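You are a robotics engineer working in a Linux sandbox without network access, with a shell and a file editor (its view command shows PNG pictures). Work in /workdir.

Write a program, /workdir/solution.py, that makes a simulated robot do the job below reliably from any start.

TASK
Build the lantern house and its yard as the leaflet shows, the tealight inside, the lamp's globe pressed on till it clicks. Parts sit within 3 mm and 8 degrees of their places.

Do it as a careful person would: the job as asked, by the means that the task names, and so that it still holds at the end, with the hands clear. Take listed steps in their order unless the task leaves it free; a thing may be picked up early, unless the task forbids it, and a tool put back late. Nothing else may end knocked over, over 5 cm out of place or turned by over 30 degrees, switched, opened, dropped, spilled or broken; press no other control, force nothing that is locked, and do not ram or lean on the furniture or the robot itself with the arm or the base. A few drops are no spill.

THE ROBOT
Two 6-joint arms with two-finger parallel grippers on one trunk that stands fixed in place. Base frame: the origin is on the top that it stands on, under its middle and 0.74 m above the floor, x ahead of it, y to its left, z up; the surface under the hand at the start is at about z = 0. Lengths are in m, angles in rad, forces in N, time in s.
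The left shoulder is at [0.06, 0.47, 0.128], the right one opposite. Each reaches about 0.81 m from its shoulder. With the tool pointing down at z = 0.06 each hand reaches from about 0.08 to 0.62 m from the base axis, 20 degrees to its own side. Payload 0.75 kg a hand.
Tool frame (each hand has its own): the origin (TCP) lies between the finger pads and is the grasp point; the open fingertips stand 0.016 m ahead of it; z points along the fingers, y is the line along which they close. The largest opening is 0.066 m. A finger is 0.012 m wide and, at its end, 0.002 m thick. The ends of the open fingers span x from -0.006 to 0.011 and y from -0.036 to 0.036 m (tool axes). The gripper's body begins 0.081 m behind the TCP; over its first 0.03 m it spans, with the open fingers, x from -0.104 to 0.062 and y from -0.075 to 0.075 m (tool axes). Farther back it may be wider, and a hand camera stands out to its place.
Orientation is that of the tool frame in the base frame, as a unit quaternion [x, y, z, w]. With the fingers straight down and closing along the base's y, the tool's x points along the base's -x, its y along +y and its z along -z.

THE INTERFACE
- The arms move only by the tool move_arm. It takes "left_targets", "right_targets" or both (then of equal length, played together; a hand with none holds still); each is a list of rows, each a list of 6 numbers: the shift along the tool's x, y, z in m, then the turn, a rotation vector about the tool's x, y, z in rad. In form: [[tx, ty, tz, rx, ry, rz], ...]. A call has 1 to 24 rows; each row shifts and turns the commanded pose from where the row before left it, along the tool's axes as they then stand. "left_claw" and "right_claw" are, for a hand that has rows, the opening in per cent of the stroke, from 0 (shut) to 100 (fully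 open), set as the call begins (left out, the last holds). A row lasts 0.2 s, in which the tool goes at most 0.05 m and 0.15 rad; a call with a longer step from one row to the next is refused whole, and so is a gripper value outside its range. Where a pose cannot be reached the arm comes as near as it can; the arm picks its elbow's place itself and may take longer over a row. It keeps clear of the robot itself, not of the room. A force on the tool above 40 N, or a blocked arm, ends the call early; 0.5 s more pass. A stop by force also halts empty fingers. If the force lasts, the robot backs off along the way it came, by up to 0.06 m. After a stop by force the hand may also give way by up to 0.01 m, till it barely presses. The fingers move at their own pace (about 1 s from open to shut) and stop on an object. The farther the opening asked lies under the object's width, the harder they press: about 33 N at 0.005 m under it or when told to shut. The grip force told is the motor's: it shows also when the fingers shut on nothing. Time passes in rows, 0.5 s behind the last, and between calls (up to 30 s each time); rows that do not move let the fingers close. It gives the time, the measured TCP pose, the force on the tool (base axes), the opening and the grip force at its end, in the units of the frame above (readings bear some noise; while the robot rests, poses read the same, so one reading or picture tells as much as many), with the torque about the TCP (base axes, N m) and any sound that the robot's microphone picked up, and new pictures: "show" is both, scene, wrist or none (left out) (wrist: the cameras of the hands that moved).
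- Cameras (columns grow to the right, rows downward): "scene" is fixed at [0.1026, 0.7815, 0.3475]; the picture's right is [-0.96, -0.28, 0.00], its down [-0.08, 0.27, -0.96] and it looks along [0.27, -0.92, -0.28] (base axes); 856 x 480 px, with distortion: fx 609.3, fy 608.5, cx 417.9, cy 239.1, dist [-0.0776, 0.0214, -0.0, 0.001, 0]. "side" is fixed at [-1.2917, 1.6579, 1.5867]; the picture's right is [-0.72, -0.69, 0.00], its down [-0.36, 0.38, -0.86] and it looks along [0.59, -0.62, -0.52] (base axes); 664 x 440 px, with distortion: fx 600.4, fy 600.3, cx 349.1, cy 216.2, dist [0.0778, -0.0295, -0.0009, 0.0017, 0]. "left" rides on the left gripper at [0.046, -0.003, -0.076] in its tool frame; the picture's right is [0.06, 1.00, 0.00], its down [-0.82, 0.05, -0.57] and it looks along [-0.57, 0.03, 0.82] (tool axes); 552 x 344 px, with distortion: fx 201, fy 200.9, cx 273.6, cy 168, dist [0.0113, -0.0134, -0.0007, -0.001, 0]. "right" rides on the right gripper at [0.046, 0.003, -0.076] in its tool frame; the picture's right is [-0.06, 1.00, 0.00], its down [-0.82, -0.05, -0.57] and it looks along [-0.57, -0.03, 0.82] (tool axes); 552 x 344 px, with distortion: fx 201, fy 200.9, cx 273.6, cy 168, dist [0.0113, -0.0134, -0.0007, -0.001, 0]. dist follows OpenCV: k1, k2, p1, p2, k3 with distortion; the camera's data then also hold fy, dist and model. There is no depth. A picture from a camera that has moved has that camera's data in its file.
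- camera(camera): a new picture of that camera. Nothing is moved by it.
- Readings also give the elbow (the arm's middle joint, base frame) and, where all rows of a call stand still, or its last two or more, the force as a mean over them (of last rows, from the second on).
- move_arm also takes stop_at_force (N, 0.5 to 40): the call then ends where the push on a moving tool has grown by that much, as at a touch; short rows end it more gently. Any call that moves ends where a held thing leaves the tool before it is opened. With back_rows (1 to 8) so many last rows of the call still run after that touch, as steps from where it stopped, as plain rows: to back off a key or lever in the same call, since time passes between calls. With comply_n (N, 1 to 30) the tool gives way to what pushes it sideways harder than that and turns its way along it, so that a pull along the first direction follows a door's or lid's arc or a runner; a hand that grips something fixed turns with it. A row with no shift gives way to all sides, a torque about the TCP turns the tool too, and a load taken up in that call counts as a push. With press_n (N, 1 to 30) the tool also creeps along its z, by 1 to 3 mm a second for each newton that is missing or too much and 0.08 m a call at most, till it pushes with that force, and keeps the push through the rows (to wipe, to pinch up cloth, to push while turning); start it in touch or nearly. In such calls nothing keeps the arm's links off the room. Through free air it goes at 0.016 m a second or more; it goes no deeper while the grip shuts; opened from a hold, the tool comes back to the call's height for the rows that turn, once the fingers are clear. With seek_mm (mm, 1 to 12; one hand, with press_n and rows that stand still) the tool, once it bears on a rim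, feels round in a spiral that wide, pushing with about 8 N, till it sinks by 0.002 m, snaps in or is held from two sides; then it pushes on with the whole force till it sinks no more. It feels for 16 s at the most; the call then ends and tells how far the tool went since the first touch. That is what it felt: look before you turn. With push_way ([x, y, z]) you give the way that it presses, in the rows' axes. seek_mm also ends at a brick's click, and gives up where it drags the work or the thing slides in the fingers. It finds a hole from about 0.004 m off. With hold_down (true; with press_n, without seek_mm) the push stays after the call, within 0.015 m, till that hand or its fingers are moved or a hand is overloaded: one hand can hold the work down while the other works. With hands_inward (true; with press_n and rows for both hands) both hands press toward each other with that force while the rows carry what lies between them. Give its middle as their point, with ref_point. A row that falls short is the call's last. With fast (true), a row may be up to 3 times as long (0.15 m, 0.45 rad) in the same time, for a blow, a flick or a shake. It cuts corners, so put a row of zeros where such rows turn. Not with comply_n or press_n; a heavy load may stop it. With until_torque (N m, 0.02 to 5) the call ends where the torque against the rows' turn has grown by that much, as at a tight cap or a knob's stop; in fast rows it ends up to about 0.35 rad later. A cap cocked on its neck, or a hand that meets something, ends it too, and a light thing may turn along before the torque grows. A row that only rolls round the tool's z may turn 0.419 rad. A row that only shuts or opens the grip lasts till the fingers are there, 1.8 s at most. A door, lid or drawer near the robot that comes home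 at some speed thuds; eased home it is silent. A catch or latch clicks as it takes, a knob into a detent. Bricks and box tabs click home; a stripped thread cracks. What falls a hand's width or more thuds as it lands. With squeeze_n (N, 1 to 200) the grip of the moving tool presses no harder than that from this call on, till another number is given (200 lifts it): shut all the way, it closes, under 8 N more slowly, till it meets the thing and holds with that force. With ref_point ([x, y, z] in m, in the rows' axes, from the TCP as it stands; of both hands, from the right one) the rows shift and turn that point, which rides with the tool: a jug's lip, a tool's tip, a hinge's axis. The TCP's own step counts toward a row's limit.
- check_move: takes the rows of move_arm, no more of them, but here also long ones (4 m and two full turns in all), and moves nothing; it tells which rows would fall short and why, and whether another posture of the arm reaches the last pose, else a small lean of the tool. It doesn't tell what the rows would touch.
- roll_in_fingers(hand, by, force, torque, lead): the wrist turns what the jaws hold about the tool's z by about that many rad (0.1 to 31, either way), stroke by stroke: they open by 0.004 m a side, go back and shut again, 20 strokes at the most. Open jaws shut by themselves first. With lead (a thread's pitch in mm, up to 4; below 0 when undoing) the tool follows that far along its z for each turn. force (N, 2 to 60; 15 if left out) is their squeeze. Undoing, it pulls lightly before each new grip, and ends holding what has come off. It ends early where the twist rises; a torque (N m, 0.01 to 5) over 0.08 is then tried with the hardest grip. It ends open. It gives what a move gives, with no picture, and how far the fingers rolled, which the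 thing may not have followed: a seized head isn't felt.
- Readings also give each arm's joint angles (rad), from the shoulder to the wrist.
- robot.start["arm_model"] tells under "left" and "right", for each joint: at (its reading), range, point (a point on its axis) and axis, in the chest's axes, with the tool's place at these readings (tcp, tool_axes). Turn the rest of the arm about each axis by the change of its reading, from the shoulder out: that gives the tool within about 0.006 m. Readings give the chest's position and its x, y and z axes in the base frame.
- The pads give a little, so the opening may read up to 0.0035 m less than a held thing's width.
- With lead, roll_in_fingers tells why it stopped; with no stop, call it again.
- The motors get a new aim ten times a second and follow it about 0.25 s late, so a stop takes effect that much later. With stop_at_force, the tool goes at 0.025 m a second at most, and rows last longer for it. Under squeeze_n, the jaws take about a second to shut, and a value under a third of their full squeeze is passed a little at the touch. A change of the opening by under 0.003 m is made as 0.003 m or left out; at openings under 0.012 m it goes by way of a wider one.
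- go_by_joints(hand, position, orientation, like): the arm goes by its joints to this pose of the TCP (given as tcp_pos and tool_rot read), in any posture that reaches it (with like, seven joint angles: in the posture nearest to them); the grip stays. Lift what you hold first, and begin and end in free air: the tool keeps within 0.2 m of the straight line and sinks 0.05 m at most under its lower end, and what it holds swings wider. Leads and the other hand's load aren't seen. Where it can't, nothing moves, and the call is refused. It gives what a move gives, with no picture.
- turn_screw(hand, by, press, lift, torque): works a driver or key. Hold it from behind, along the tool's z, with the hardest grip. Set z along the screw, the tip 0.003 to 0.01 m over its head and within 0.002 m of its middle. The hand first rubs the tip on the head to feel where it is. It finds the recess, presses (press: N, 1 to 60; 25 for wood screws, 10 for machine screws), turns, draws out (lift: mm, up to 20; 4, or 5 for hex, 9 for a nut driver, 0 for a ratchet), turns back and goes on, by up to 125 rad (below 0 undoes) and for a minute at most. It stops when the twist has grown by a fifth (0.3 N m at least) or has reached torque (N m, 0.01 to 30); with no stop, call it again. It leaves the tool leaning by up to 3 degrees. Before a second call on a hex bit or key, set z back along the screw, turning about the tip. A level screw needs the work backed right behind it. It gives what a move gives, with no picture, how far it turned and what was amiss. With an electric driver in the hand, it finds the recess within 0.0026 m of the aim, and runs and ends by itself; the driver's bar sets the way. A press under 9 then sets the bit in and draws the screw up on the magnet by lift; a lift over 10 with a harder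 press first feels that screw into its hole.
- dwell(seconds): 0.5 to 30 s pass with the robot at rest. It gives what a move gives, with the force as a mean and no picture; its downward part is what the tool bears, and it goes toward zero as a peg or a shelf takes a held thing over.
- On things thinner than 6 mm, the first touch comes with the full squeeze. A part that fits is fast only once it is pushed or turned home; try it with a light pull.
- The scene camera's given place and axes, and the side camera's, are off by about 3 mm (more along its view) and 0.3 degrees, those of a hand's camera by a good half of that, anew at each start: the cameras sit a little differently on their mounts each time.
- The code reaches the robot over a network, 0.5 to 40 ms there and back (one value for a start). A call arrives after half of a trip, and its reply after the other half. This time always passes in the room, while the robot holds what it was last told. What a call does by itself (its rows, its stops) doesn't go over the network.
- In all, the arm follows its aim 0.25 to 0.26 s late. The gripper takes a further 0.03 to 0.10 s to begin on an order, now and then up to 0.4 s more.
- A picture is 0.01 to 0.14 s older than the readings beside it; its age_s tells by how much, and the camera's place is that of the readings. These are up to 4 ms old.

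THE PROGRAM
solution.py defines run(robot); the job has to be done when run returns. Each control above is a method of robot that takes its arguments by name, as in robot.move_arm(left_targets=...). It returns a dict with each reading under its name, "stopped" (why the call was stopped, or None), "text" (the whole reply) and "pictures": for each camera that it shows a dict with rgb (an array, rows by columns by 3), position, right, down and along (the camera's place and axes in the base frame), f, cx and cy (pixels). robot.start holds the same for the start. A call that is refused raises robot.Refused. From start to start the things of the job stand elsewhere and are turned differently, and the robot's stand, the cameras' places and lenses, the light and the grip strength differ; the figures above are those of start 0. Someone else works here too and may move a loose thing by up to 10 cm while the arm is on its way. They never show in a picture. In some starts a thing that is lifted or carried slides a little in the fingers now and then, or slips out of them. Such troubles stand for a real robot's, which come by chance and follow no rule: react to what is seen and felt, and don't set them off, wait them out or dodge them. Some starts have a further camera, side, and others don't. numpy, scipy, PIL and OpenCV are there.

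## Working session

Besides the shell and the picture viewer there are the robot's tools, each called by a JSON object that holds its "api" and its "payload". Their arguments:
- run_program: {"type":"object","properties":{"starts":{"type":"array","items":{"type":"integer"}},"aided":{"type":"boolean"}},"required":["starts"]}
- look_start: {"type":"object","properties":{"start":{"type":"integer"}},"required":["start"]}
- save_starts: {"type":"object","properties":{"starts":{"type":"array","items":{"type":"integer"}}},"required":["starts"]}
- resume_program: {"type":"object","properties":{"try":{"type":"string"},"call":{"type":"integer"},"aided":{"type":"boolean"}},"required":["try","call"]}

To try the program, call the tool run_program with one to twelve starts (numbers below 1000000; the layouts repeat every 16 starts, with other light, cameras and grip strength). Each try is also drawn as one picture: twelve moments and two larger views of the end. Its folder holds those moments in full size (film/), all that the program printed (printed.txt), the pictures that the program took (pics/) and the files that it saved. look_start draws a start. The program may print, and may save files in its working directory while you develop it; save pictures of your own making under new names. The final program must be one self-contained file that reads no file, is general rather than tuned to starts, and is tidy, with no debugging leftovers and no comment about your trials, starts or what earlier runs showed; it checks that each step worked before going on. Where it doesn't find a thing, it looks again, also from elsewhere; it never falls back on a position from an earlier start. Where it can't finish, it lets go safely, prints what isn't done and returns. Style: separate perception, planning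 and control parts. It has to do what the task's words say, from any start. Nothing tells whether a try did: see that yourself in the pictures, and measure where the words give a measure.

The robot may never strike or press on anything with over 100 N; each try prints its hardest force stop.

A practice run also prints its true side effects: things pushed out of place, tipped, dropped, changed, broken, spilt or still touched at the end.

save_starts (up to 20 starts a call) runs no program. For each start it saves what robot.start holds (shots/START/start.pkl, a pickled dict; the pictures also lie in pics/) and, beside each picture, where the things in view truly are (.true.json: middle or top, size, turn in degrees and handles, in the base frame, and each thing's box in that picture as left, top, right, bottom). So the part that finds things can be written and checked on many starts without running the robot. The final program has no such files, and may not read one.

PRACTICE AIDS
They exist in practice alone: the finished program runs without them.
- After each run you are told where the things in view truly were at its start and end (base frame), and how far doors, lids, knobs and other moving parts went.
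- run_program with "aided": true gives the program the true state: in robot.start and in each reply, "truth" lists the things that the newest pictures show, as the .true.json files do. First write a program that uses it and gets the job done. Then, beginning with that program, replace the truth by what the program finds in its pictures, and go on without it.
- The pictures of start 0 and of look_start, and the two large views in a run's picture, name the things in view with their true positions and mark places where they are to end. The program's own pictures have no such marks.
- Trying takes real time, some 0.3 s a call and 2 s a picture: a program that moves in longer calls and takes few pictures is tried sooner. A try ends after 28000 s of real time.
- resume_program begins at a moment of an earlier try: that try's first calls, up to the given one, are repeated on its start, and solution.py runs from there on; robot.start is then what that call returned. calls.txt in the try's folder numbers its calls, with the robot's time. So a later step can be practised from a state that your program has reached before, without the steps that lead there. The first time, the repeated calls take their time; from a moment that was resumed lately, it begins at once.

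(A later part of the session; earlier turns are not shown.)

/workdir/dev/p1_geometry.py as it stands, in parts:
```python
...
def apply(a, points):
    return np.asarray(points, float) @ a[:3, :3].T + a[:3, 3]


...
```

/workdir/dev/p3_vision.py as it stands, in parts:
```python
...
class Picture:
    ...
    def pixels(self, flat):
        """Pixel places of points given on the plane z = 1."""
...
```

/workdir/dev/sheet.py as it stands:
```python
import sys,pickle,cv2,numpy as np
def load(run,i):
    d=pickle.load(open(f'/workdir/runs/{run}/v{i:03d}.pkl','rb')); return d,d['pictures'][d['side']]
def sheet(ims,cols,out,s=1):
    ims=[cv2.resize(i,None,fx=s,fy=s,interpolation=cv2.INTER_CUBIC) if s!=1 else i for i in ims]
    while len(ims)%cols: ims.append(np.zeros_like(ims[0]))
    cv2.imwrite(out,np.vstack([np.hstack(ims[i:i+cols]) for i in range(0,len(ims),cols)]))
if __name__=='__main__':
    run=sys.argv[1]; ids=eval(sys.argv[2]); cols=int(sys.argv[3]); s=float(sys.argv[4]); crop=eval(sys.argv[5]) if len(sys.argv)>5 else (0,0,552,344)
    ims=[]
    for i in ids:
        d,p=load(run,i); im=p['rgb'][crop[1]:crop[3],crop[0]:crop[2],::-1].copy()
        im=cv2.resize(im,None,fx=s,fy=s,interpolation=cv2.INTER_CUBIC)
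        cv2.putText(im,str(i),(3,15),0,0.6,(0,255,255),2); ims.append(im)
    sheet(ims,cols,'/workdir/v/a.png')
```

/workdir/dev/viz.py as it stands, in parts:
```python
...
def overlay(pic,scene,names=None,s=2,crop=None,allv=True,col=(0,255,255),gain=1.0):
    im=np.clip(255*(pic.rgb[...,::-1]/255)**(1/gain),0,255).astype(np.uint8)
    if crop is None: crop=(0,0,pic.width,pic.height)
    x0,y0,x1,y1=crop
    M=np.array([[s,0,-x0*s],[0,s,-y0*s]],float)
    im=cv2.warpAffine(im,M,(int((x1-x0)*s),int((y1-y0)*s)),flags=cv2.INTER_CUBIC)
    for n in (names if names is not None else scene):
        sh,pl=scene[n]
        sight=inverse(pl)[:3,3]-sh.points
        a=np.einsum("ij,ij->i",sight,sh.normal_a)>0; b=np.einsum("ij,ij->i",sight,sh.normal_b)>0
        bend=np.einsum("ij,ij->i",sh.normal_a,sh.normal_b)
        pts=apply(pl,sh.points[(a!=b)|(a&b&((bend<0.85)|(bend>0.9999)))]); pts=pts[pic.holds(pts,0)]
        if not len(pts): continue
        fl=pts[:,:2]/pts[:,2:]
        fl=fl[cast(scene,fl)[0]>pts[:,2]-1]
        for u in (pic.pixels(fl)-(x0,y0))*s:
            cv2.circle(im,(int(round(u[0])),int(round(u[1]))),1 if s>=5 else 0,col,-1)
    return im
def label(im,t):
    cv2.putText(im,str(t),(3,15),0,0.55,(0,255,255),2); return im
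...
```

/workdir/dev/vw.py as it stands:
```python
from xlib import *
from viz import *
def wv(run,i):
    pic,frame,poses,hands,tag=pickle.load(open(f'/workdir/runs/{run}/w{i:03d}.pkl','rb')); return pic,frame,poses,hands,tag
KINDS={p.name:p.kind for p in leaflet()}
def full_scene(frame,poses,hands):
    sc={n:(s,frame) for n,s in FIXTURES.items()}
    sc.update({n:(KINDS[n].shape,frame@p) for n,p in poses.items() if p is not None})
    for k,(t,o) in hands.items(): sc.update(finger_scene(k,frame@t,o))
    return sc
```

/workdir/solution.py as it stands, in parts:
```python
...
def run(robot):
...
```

{"api": "run_program", "payload": {"starts": [0,2,7,8], "aided": true}}

```text
start 0: the program ran to its end; ended at 219 s after 90 calls; force stops 0; side effects: none; picture: runs/010_start0/film.png
truly, at the start (base frame, m): battery tealight middle [0.277, -0.23, 0.027], turned -68.0 degrees; door wall middle [0.264, 0.286, 0.041], turned -90.0 degrees; two window wall middle [0.332, 0.286, 0.041], turned -90.0 degrees; short wall middle [0.4, 0.286, 0.041], turned -90.0 degrees; short wall middle [0.468, 0.286, 0.041], turned -90.0 degrees; picket fence middle [0.264, 0.176, 0.031], turned -90.0 degrees; picket fence middle [0.332, 0.176, 0.031], turned -90.0 degrees; picket fence middle [0.4, 0.176, 0.031], turned -90.0 degrees; tabbed fir half middle [0.334, -0.249, 0.052], turned -90.0 degrees; pointed fir half middle [0.334, -0.354, 0.049], turned -90.0 degrees; tabbed fir half middle [0.402, -0.249, 0.052], turned -90.0 degrees; pointed fir half middle [0.402, -0.354, 0.049], turned -90.0 degrees; tabbed fir half middle [0.47, -0.249, 0.052], turned -90.0 degrees; pointed fir half middle [0.47, -0.354, 0.049], turned -90.0 degrees; lamp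 post middle [0.254, -0.294, 0.052], turned -90.0 degrees; snowy roof middle [0.129, -0.15, 0.033], turned 173.0 degrees
truly, at the end (base frame, m): battery tealight middle [0.278, -0.23, 0.027], turned -67.0 degrees; door wall middle [0.264, 0.286, 0.041], turned -90.0 degrees; two window wall middle [0.332, 0.286, 0.041], turned -90.0 degrees; short wall middle [0.4, 0.286, 0.041], turned -90.0 degrees; short wall middle [0.468, 0.286, 0.041], turned -90.0 degrees; picket fence middle [0.264, 0.176, 0.031], turned -90.0 degrees; picket fence middle [0.332, 0.176, 0.031], turned -90.0 degrees; picket fence middle [0.3, 0.165, 0.011], turned -90.0 degrees; tabbed fir half middle [0.334, -0.249, 0.052], turned -90.0 degrees; pointed fir half middle [0.334, -0.354, 0.049], turned -90.0 degrees; tabbed fir half middle [0.402, -0.249, 0.052], turned -90.0 degrees; pointed fir half middle [0.402, -0.354, 0.049], turned -90.0 degrees; tabbed fir half middle [0.47, -0.249, 0.052], turned -90.0 degrees; pointed fir half middle [0.47, -0.354, 0.049], turned -90.0 degrees; lamp post middle [0.254, -0.294, 0.052], turned -90.0 degrees; snowy roof middle [0.129, -0.15, 0.033], turned 173.0 degrees
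 plan [-1.49, -0.94, 0.03, -0.43, 0.38, -0.04]
  lift     err [-0.91, 0.23, -2.35, 0.25, 0.27, -0.08] dq [-2.5  4.   4.6  5.4 -6.6 -3.3] lag [  2.7 -12.9 -12.6  -1.4  10.6  -0.7] F [-0.2  0.1 -7.9] w 19.1 
  gap 21 []
  view 5 left show globe match 0.85 n 206 [0.05, 0.61, -1.35, 0.1, -0.1, -0.08]
  gap 16 []
  view 6 left show globe match 0.00 n 0 [0.0, -0.0, -0.0, 0.0, 0.0, 0.0]
tealight
  hover    err [1.08, -0.0, -0.24, -0.22, 0.05, -0.43] dq [-1.2  4.7 -5.  -2.2  3.7  7.4] lag [  3.2 -18.7  11.    6.2 -11.7  -3.4] F [ 8.4  8.  -0.9] w 44.9 
  view 7 right hover tealight match 0.84 n 268 [0.18, -0.12, 0.2, -0.03, -0.04, 0.03]
  down     err [1.35, 0.35, 0.56, 0.01, -0.23, -0.11] dq [-0.5  0.4 -2.9 -3.5 -0.3  3.6] lag [ 0.9 13.7  8.9  5.5 -7.7 -7.5] F [1.  1.1 5.6] w 44.9 
  shut     err [1.33, -0.09, -0.44, -0.1, -0.12, 0.23] dq [-1.4  3.2 -2.6 -3.4 -0.8 -3.3] lag [ 1.8 10.9  8.6  5.4 -7.3 -0.6] F [-0.1 -0.4  5.8] w 36.2 
  in hand vs plan [-0.61, -1.22, 0.45, -0.07, 0.13, -0.23]
  lift     err [-0.09, -1.37, -2.17, -0.3, 0.08, 0.0] dq [-1.   3.4  4.  -2.8 -2.6  0.3] lag [  1.  -17.4 -12.    4.8   6.7   2.2] F [-0.1 -0.7 -7.2] w 36.2 
  gap 23 []
  view 8 left show tealight match 0.85 n 620 [0.35, -0.46, -0.69, -0.01, -0.04, 0.05]
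  gap 25 []
  view 9 left show tealight match 0.88 n 386 [-0.17, 0.18, 0.19, 0.01, -0.02, 0.14]
fence 1
  hover    err [0.3, -0.61, 0.42, -0.63, 0.03, -0.09] dq [  3.8  -2.1   3.  -11.1  -6.1  10.2] lag [ -6.8  16.1   3.    7.1  -1.9 -14.2] F [0.8 0.9 4.3] w 12.8 
  view 10 left hover fence 1 match 0.86 n 273 [0.62, -0.38, -0.17, -0.05, -0.1, 0.03]
  down     err [0.57, -0.27, 0.32, -0.53, -0.08, -0.09] dq [ 3.5 -2.2  3.5 -8.8 -6.9  9.9] lag [-6.6 16.2  2.5 12.8 -1.1 -5.9] F [ 1.1 -0.2  4.6] w 12.8 
  shut     err [0.16, -0.45, -0.2, -0.21, -0.27, -0.49] dq [-0.2 -1.4  3.4 -1.4 -7.   9.8] lag [-2.9 15.4  2.6  5.5 -1.1 -5.8] F [-1.3  1.8  6.2] w 3.2 
  in hand vs plan [0.55, 0.3, 0.2, 0.27, -0.21, 0.49]
  lift     err [-0.76, -1.13, -0.47, -0.37, 0.23, -0.27] dq [ 0.7  0.9  1.  -8.7 -1.7  8.5] lag [ -0.9 -22.9  -9.   12.7   5.7 -12.5] F [ 0.9 -1.2 -7.1] w 3.2 
  gap 25 []
  view 11 right show fence 1 match 0.82 n 543 [-0.28, -0.41, -0.41, -0.17, 0.11, -0.07]
  gap 32 []
  view 12 right show fence 1 match 0.94 n 545 [-0.23, -0.43, -0.37, -0.08, 0.06, 0.03]
  gap 38 []
  view 13 right show fence 1 match 0.77 n 230 [0.44, -0.04, -0.04, 0.11, 0.0, 0.07]
  view 14 left lying match 0.82 n 420 [-0.22, -0.2, -0.06, -0.01, 0.03, -0.06]

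start 2: the program ran to its end; ended at 159 s after 65 calls; force stops 0; side effects: none; picture: runs/010_start2/film.png
truly, at the start (base frame, m): battery tealight middle [0.12, -0.183, 0.018], turned 74.0 degrees; door wall middle [0.264, 0.286, 0.041], turned -90.0 degrees; two window wall middle [0.332, 0.286, 0.041], turned -90.0 degrees; short wall middle [0.4, 0.286, 0.041], turned -90.0 degrees; short wall middle [0.468, 0.286, 0.041], turned -90.0 degrees; picket fence middle [0.264, 0.176, 0.031], turned -90.0 degrees; picket fence middle [0.332, 0.176, 0.031], turned -90.0 degrees; picket fence middle [0.4, 0.176, 0.031], turned -90.0 degrees; tabbed fir half middle [0.335, -0.249, 0.052], turned -90.0 degrees; pointed fir half middle [0.334, -0.354, 0.049], turned -90.0 degrees; tabbed fir half middle [0.403, -0.249, 0.052], turned -90.0 degrees; pointed fir half middle [0.402, -0.354, 0.049], turned -90.0 degrees; tabbed fir half middle [0.471, -0.249, 0.052], turned -90.0 degrees; pointed fir half middle [0.47, -0.354, 0.049], turned -90.0 degrees; lamp post middle [0.254, -0.294, 0.052], turned -90.0 degrees; snowy roof middle [0.257, -0.028, 0.042], turned 70.0 degrees
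truly, at the end (base frame, m): battery tealight middle [0.12, -0.183, 0.018], turned 74.0 degrees; door wall middle [0.264, 0.286, 0.041], turned -90.0 degrees; two window wall middle [0.332, 0.286, 0.041], turned -90.0 degrees; short wall middle [0.4, 0.286, 0.041], turned -90.0 degrees; short wall middle [0.468, 0.286, 0.041], turned -90.0 degrees; picket fence middle [0.264, 0.176, 0.031], turned -90.0 degrees; picket fence middle [0.332, 0.176, 0.031], turned -90.0 degrees; picket fence middle [0.4, 0.176, 0.031], turned -90.0 degrees; tabbed fir half middle [0.271, -0.071, 0.042], turned -107.0 degrees; pointed fir half middle [0.334, -0.354, 0.049], turned -90.0 degrees; tabbed fir half middle [0.403, -0.249, 0.052], turned -90.0 degrees; pointed fir half middle [0.402, -0.354, 0.049], turned -90.0 degrees; tabbed fir half middle [0.471, -0.249, 0.052], turned -90.0 degrees; pointed fir half middle [0.47, -0.354, 0.049], turned -90.0 degrees; lamp post middle [0.308, -0.176, 0.017], turned -133.0 degrees; snowy roof middle [0.257, -0.028, 0.042], turned 70.0 degrees
0 [0.57, -0.41, 0.41, 0.19, -0.11, 0.16]
  view 1 left  match 0.83 n 478 [0.64, 0.54, -0.33, 0.03, -0.04, 0.07]
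  view 2 right  match 0.83 n 676 [0.33, 1.7, -0.69, -0.25, 0.03, -0.11]
  view 3 right  match 0.81 n 550 [1.03, 0.25, -0.03, 0.07, -0.06, -0.03]
lamp post
  hover    err [0.03, -1.16, -1.08, -0.23, -0.59, -0.12] dq [ 3.   2.2  6.6 -6.4 -1.6 13.3] lag [ -4.5  11.2 -13.3   9.9   5.4 -15.9] F [-3.7 -8.6 -1.3] w 20.0 
  view 4 right hover lamp post match 0.91 n 351 [-1.16, -0.56, -0.56, -0.2, 0.02, -0.06]
  down     err [1.6, 0.79, 0.46, 0.26, -0.53, 0.1] dq [-0.1 -0.9 -0.3 -7.5 -3.   6.7] lag [-3.3 14.7  6.2  3.6 -4.9 -3.2] F [-0.4  3.   4.5] w 20.0 
  shut     err [0.82, -0.49, -0.82, 0.24, -0.22, -0.06] dq [-2.2 -0.7  3.7 -3.3 -6.6  5.3] lag [-1.2 14.5  2.1 -0.7 -1.4 -1.8] F [-2.2  0.6  7.7] w 7.4 
  in hand vs plan [0.33, 0.96, 0.82, 0.22, 0.24, 0.06]
  lift     err [-0.16, -1.74, -2.35, -0.43, 0.02, 0.06] dq [ 0.   4.7  7.3 -2.5 -3.8  3.1] lag [  0.5 -17.7 -15.1   6.5   7.8  -6.6] F [ 0.3 -1.3 -6.8] w 7.4 
  gap 18 []
  view 5 left show lamp post match 0.85 n 620 [0.2, 0.67, -0.66, 0.1, -0.0, 0.09]
  gap 22 []
  view 6 left show lamp post match 0.84 n 559 [0.45, -0.17, -0.44, -0.01, -0.19, -0.09]
no viewpoint 0
  view 7 right lying match 0.89 n 450 [-0.53, -0.18, -0.9, -0.09, 0.06, 0.1]
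tabbed fir half 1
  hover    err [1.26, 0.71, -0.93, -0.11, -0.29, -0.08] dq [ 1.4  4.3 -2.2 -4.5 -3.3  4.9] lag [ 0.7  9.7  8.3  0.4 -4.7 -8.9] F [2.5 1.1 4.4] w 12.4 
  view 8 right hover tabbed fir half 1 match 0.92 n 446 [-0.19, 0.04, 0.12, 0.04, -0.04, -0.11]
  down     err [2.72, 0.69, -0.75, -0.16, -0.37, -0.22] dq [-0.8  7.3 -7.4 -6.4 -1.1  6.8] lag [ 0.2  6.8 13.4  2.3 -7.  -2.9] F [0.4 1.5 5. ] w 12.4 
  shut     err [1.04, 0.71, -1.67, -0.24, 0.03, -0.27] dq [ 0.1  9.2 -6.4 -1.4  1.6  5.5] lag [-0.7  4.9 12.4 -2.7 -9.7 -1.6] F [-2.6  0.4  6.4] w 3.6 
  in hand vs plan [-0.56, 1.01, 1.67, -0.03, -0.24, 0.27]
  lift     err [-0.9, -0.31, -2.15, -0.23, 0.35, -0.02] dq [ 0.3  4.9  1.8  1.8  0.5 -0.2] lag [ -1.1 -22.9  -9.8   2.3   3.6  -3.8] F [-0.4 -0.6 -7. ] w 3.6 
  gap 35 []
  view 9 left show tabbed fir half 1 match 0.88 n 497 [-0.1, -0.54, -0.25, 0.04, -0.16, 0.02]
  gap 45 []
  view 10 left show tabbed fir half 1 match 0.88 n 488 [-0.2, -0.21, -0.12, -0.13, 0.1, -0.03]
  gap 52 []
  view 11 left show tabbed fir half 1 match 0.93 n 295 [0.08, 0.27, 0.07, 0.11, 0.03, 0.05]
  view 12 right lying match 0.86 n 392 [0.28, -0.9, 0.74, -0.05, -0.08, -0.06]

start 7: the program ran to its end; ended at 194 s after 78 calls; force stops 0; side effects: none; picture: runs/010_start7/film.png
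truly, at the start (base frame, m): battery tealight middle [0.276, -0.24, 0.027], turned -108.0 degrees; door wall middle [0.264, 0.286, 0.041], turned -90.0 degrees; two window wall middle [0.332, 0.286, 0.041], turned -90.0 degrees; short wall middle [0.4, 0.286, 0.041], turned -90.0 degrees; short wall middle [0.468, 0.286, 0.041], turned -90.0 degrees; picket fence middle [0.264, 0.176, 0.031], turned -90.0 degrees; picket fence middle [0.332, 0.176, 0.031], turned -90.0 degrees; picket fence middle [0.4, 0.176, 0.031], turned -90.0 degrees; tabbed fir half middle [0.335, -0.249, 0.052], turned -90.0 degrees; pointed fir half middle [0.334, -0.354, 0.049], turned -90.0 degrees; tabbed fir half middle [0.403, -0.249, 0.052], turned -90.0 degrees; pointed fir half middle [0.402, -0.354, 0.049], turned -90.0 degrees; tabbed fir half middle [0.471, -0.249, 0.052], turned -90.0 degrees; pointed fir half middle [0.47, -0.354, 0.049], turned -90.0 degrees; lamp post middle [0.254, -0.294, 0.052], turned -90.0 degrees; snowy roof middle [0.223, -0.017, 0.042], turned -86.0 degrees
truly, at the end (base frame, m): battery tealight middle [0.276, -0.24, 0.027], turned -108.0 degrees; door wall middle [0.264, 0.286, 0.041], turned -90.0 degrees; two window wall middle [0.332, 0.286, 0.041], turned -90.0 degrees; short wall middle [0.4, 0.286, 0.041], turned -90.0 degrees; short wall middle [0.468, 0.286, 0.041], turned -90.0 degrees; picket fence middle [0.264, 0.176, 0.031], turned -90.0 degrees; picket fence middle [0.332, 0.176, 0.031], turned -90.0 degrees; picket fence middle [0.4, 0.176, 0.031], turned -90.0 degrees; tabbed fir half middle [0.335, -0.249, 0.052], turned -90.0 degrees; pointed fir half middle [0.277, -0.072, 0.049], turned -96.0 degrees; tabbed fir half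 middle [0.403, -0.249, 0.052], turned -90.0 degrees; pointed fir half middle [0.402, -0.354, 0.049], turned -90.0 degrees; tabbed fir half middle [0.471, -0.249, 0.052], turned -90.0 degrees; pointed fir half middle [0.47, -0.354, 0.049], turned -90.0 degrees; lamp post middle [0.254, -0.294, 0.052], turned -90.0 degrees; snowy roof middle [0.224, -0.017, 0.042], turned -87.0 degrees
0.83 n 470 [0.93, 0.77, 0.49, -0.02, 0.01, -0.03]
  view 2 right  match 0.81 n 694 [1.07, 0.54, -1.4, 0.07, 0.19, -0.15]
  view 3 right  match 0.78 n 470 [0.92, 0.27, -0.4, 0.11, 0.07, 0.07]
roof
  hover    err [0.09, -0.48, -2.81, -0.81, -0.31, 0.06] dq [  3.9   8.8  -5.3 -11.1   7.6   6.1] lag [-0.9  5.4 -3.2 13.9 -2.6 -8.6] F [ -3.3 -12.4  -2.6] w 20.8 
  view 4 right hover roof match 0.90 n 394 [-0.44, 0.77, -0.48, 0.01, -0.0, -0.04]
  down     err [1.11, 0.69, -1.76, -0.18, -0.01, 0.01] dq [-1.2  7.3 -6.  -1.3  1.7 -0.8] lag [-1.8  6.8 11.9  5.3 -9.6 -3.2] F [1.4 1.9 4.1] w 20.8 
  shut     err [1.01, 0.69, -2.06, -0.18, -0.01, 0.01] dq [-1.   7.5 -5.3 -1.3  0.8 -0.6] lag [-2.   6.5 11.3  5.3 -8.7 -3.4] F [0.1 3.2 9. ] w 13.2 
  in hand vs plan [0.48, -1.06, 2.06, 0.0, 0.18, -0.01]
  lift     err [1.69, -0.74, -4.1, -0.88, -0.01, -0.04] dq [-1.4 12.8 -7.3 -5.9  8.8  1.1] lag [  1.4 -37.7  -0.6   4.6  -4.9   2.9] F [ 1.7  4.7 -4.3] w 13.2 
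  gap 70 []
  view 5 left show roof match 0.88 n 362 [0.05, 0.65, -0.88, -0.06, 0.11, 0.13]
  gap 61 []
  view 6 left show roof match 0.00 n 0 [-0.0, -0.0, -0.0, -0.0, -0.0, -0.0]
  gap 60 []
  view 7 left show roof match 0.81 n 450 [0.36, -0.43, -0.52, 0.15, -0.13, -0.0]
  gap 72 []
  view 8 left show roof match 0.72 n 373 [-1.0, 0.66, 0.39, -0.0, 0.12, 0.21]
pointed fir half 1
  hover    err [-0.54, 0.39, -1.89, 0.14, 0.39, 0.19] dq [-1.   3.4  2.   4.6 -3.4 -5.8] lag [ 3.  10.6  4.  -8.6 -4.6  1.8] F [3.  1.8 4.2] w 12.0 
  view 9 right hover pointed fir half 1 match 0.93 n 361 [-0.99, -1.03, -0.13, -0.05, -0.1, -0.08]
  down     err [-0.22, 0.77, -1.31, -0.05, 0.24, -0.2] dq [ 0.6  6.1 -2.6  3.   1.1  2.4] lag [-3.8  7.8  8.7 -7.  -9.2  1.5] F [1.2 0.8 4.5] w 12.0 
  shut     err [0.0, 0.71, -2.15, 0.19, 0.15, -0.19] dq [-1.3  5.3  0.4  4.3 -5.4  1.3] lag [-1.9  8.6  5.7 -8.3 -2.7  2.6] F [0.8 2.3 6.7] w 3.2 
  in hand vs plan [-0.91, -0.16, 2.15, -0.15, 0.19, 0.19]
  lift     err [-1.97, 0.89, -3.51, 0.22, 0.6, -0.06] dq [ 0.   4.7  5.9  9.2 -5.1 -1.1] lag [  0.2 -18.  -13.9  -6.4   9.2  -2.8] F [ 0.1 -0.3 -6.6] w 3.2 
  gap 16 []
  view 10 left show pointed fir half 1 match 0.81 n 443 [-0.12, 0.43, -0.71, -0.02, 0.13, 0.03]
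  gap 24 []
  view 11 left show pointed fir half 1 match 0.90 n 132 [0.01, 0.15, 0.71, 0.05, 0.01, -0.11]
  gap 46 []
  view 12 left show pointed fir half 1 match 0.87 n 312 [-0.06, -0.13, -0.16, 0.06, -0.01, -0.09]
  view 13 right lying match 0.67 n 329 [0.16, 1.04, 0.04, 0.11, 0.02, 0.03]

start 8: the program ran to its end; ended at 158 s after 64 calls; force stops 0; side effects: none; picture: runs/010_start8/film.png
truly, at the start (base frame, m): battery tealight middle [0.225, -0.197, 0.027], turned 50.0 degrees; door wall middle [0.264, 0.286, 0.041], turned -90.0 degrees; two window wall middle [0.332, 0.286, 0.041], turned -90.0 degrees; short wall middle [0.4, 0.286, 0.041], turned -90.0 degrees; short wall middle [0.468, 0.286, 0.041], turned -90.0 degrees; picket fence middle [0.264, 0.176, 0.031], turned -90.0 degrees; picket fence middle [0.332, 0.176, 0.031], turned -90.0 degrees; picket fence middle [0.4, 0.176, 0.031], turned -90.0 degrees; tabbed fir half middle [0.335, -0.249, 0.052], turned -90.0 degrees; pointed fir half middle [0.334, -0.354, 0.049], turned -90.0 degrees; tabbed fir half middle [0.403, -0.249, 0.052], turned -90.0 degrees; pointed fir half middle [0.402, -0.354, 0.049], turned -90.0 degrees; tabbed fir half middle [0.471, -0.249, 0.052], turned -90.0 degrees; pointed fir half middle [0.47, -0.354, 0.049], turned -90.0 degrees; lamp post middle [0.254, -0.294, 0.052], turned -90.0 degrees; snowy roof middle [0.25, 0.042, 0.042], turned 47.0 degrees
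truly, at the end (base frame, m): battery tealight middle [0.225, -0.197, 0.027], turned 50.0 degrees; door wall middle [0.264, 0.286, 0.041], turned -90.0 degrees; two window wall middle [0.332, 0.286, 0.041], turned -90.0 degrees; short wall middle [0.289, 0.092, 0.03], turned -90.0 degrees; short wall middle [0.468, 0.286, 0.041], turned -90.0 degrees; picket fence middle [0.264, 0.176, 0.031], turned -90.0 degrees; picket fence middle [0.332, 0.176, 0.031], turned -90.0 degrees; picket fence middle [0.4, 0.176, 0.031], turned -90.0 degrees; tabbed fir half middle [0.335, -0.249, 0.052], turned -90.0 degrees; pointed fir half middle [0.334, -0.354, 0.049], turned -90.0 degrees; tabbed fir half middle [0.403, -0.249, 0.052], turned -90.0 degrees; pointed fir half middle [0.402, -0.354, 0.049], turned -90.0 degrees; tabbed fir half middle [0.471, -0.249, 0.052], turned -90.0 degrees; pointed fir half middle [0.47, -0.354, 0.049], turned -90.0 degrees; lamp post middle [0.254, -0.294, 0.052], turned -90.0 degrees; snowy roof middle [0.263, 0.024, 0.042], turned 49.0 degrees
  view 0 left  match 0.71 n 247 [0.39, -0.22, -0.71, 0.53, -0.1, 0.22]
  view 1 left  match 0.84 n 526 [1.2, -0.19, -1.0, 0.14, -0.04, -0.13]
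  view 2 right  match 0.77 n 612 [-0.35, 0.19, 0.85, -0.46, -0.37, -0.03]
  view 3 right  match 0.75 n 471 [0.74, -0.11, -0.27, 0.03, 0.06, -0.16]
chimney
  hover    err [0.92, -0.8, -2.46, -0.56, -0.25, 0.02] dq [ 0.4  7.1 -3.4 -6.2  5.4  2.3] lag [  1.1   8.4  -7.2  10.9 -11.4  -0.2] F [ -1.6 -11.   -0.2] w 26.0 
  view 4 right hover chimney match 0.88 n 163 [-0.14, -0.49, 0.94, -0.2, 0.07, 0.16]
  down     err [1.35, 0.06, -3.48, -0.42, -0.2, 0.06] dq [-0.7 10.3 -5.5 -5.1  1.8  0.5] lag [ 0.9  3.7 11.5  5.2 -9.9  2.8] F [0.2 2.2 3.9] w 26.0 
  shut     err [1.25, -0.04, -4.28, -0.42, -0.2, 0.05] dq [-0.6 11.2 -4.  -5.2 -0.5  0.8] lag [ 0.7  2.9 10.   5.3 -7.6  2.4] F [0.2 2.4 7.5] w 15.0 
  in hand vs plan [-1.28, 0.1, 4.29, 0.42, 0.2, -0.05]
  lift     err [0.98, -1.41, -2.94, -0.75, -0.03, 0.07] dq [-1.4  8.  -3.3 -2.8  8.  -1.7] lag [  1.2 -33.7  -4.8   6.4  -3.9   1. ] F [ 0.5  0.2 -4.9] w 15.0 
  gap 23 []
  view 5 left show chimney match 0.85 n 121 [0.03, 0.1, -0.38, -0.01, 0.02, 0.01]
  gap 12 []
  view 6 left show chimney match 0.75 n 55 [-0.05, 0.12, -0.01, -0.15, -0.09, 0.02]
wall 3
  hover    err [-2.88, -0.92, -0.09, -0.45, 0.21, 0.1] dq [-1.4 -6.6  8.8 -9.  -3.5 -0.3] lag [-1.6 20.6 -2.8 13.  -4.5  4.3] F [ 2.1 -0.6  4.4] w 13.2 
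  view 7 left hover wall 3 match 0.61 n 276 [-1.31, -2.64, 0.9, -0.42, 0.47, 0.44]
  down     err [0.04, -1.93, -1.18, -0.77, 0.23, 0.02] dq [  3.1   2.    0.1 -14.1  -7.    8.5] lag [ -1.1  11.5   7.   18.2  -2.3 -12.5] F [ 1.7 -2.3  5. ] w 13.2 
  shut     err [0.67, -0.84, -1.51, -0.52, -0.03, 0.09] dq [ 3.1  1.7  2.2 -7.4 -9.8  3.8] lag [-1.1 11.8  4.9 11.5  0.5 -7.7] F [ 2.2 -0.4  7.6] w 3.7 
  in hand vs plan [1.3, 0.7, 1.52, 0.03, -0.52, -0.09]
  lift     err [0.15, -1.25, -0.57, -0.66, 0.08, -0.21] dq [  3.   -0.8   2.  -10.2  -7.3   9.1] lag [ -5.1 -17.5 -11.   11.4  12.4  -5.2] F [ 0.2 -0.4 -6.7] w 3.7 
  gap 14 []
  view 8 right show wall 3 match 0.76 n 39 [0.16, -0.12, 0.04, 0.12, 0.05, 0.08]
  gap 30 []
  view 9 right show wall 3 match 0.82 n 477 [-0.09, 0.58, 0.22, 0.1, 0.01, -0.11]
  gap 48 []
  view 10 right show wall 3 match 0.74 n 229 [0.54, 0.22, 0.19, 0.08, 0.04, -0.01]
  view 11 left lying match 0.88 n 344 [-0.31, 0.49, -0.33, 0.13, 0.04, -0.18]
```

```bash
cd /workdir/dev; cat > t3.py <<'EOF'
from vw import *
import sys
def crop(run,i,size=130,s=3,pt=None,gain=1.25,over=False):
    pic,fr,poses,hands,tag=wv(run,i); n=tag[5:]
    c=apply(fr@poses[n],KINDS[n].middle if pt is None else pt); u=pic.pixels(c[:2]/c[2])
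    cr=(u[0]-size/2,u[1]-size/2,u[0]+size/2,u[1]+size/2)
    return label(overlay(pic,full_scene(fr,poses,hands),[n] if over else [],s,cr,gain=gain),f'{run[-1]}:{i} {n}')
if __name__=='__main__':
    ims=[crop('010_start0',i,70,5.5,(0,0,0)) for i in (5,6)]+[crop('010_start0',i,110,3.5,(0,0,0)) for i in (8,9)]
    ims+=[crop('010_start0',i,110,3.5,(0,0,8)) for i in (11,12,13)]+[crop('010_start2',5,70,5.5,(0,0,8))]
    ims+=[crop('010_start2',i,110,3.5,(0,0,8)) for i in (9,10,11)]+[crop('010_start8',5,70,5.5,(0,0,3))]
    sheet(ims,4,'../v/a.png')
    ims=[crop('010_start7',i,220,1.75,(0,0,10)) for i in (5,6,7,8)]+[crop('010_start7',i,110,3.5,(0,0,12)) for i in (10,11,12)]+[crop('010_start8',6,70,5.5,(0,0,3))]+[crop('010_start8',i,110,3.5,(15,0,5)) for i in (8,9,10)]
    sheet(ims,4,'../v/b.png')
EOF
python t3.py
```

```text
Traceback (most recent call last):
  File "/workdir/dev/t3.py", line 12, in <module>
    sheet(ims,4,'../v/a.png')
    ~~~~~^^^^^^^^^^^^^^^^^^^^
  File "/workdir/dev/sheet.py", line 7, in sheet
    cv2.imwrite(out,np.vstack([np.hstack(ims[i:i+cols]) for i in range(0,len(ims),cols)]))
                               ~~~~~~~~~^^^^^^^^^^^^^^^
ValueError: all the input array dimensions except for the concatenation axis must match exactly, but along dimension 0, the array at index 0 has size 385 and the array at index 1 has size 384
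```

View /workdir/v/a.png

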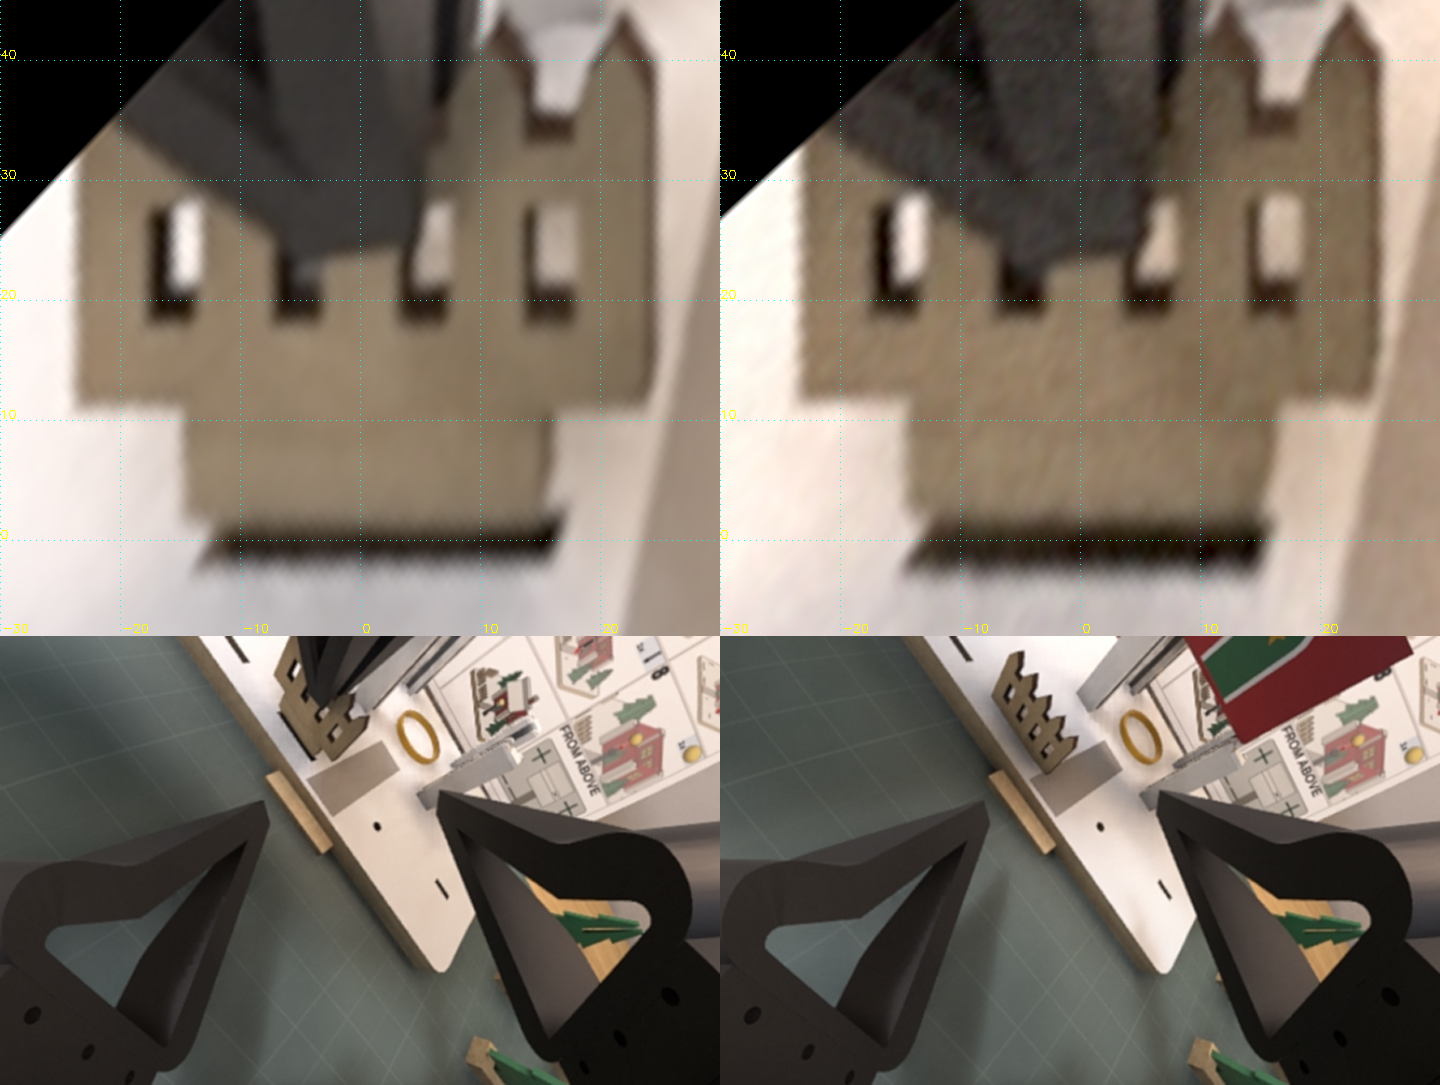

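View /workdir/v/b.png

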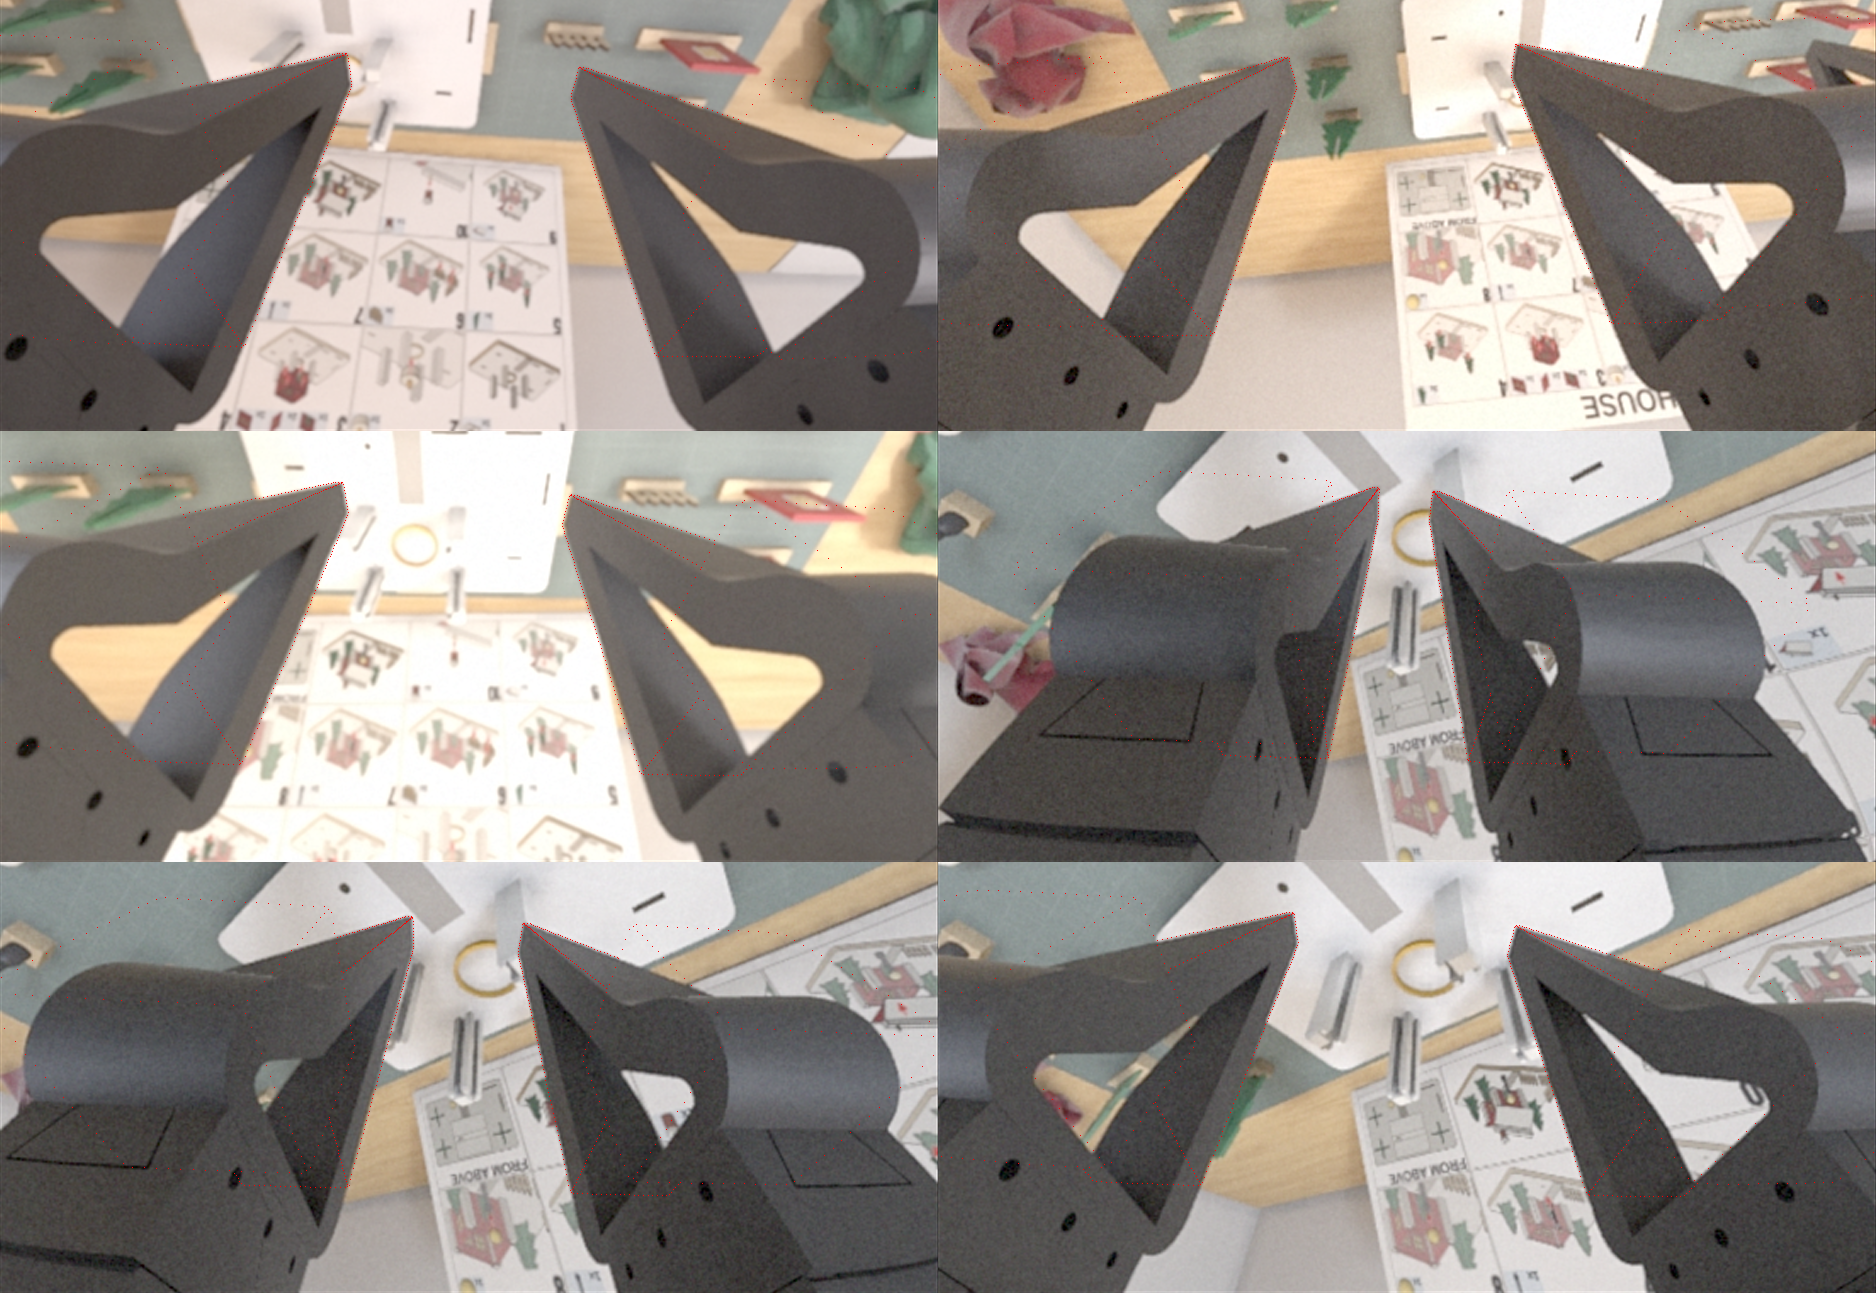

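```bash
cd /workdir/dev; sed -i 's/(int((x1-x0)\*s),int((y1-y0)\*s))/(round((x1-x0)*s),round((y1-y0)*s))/' viz.py; rm ../v/a.png ../v/b.png; python t3.py
```

```text
(no output)
```

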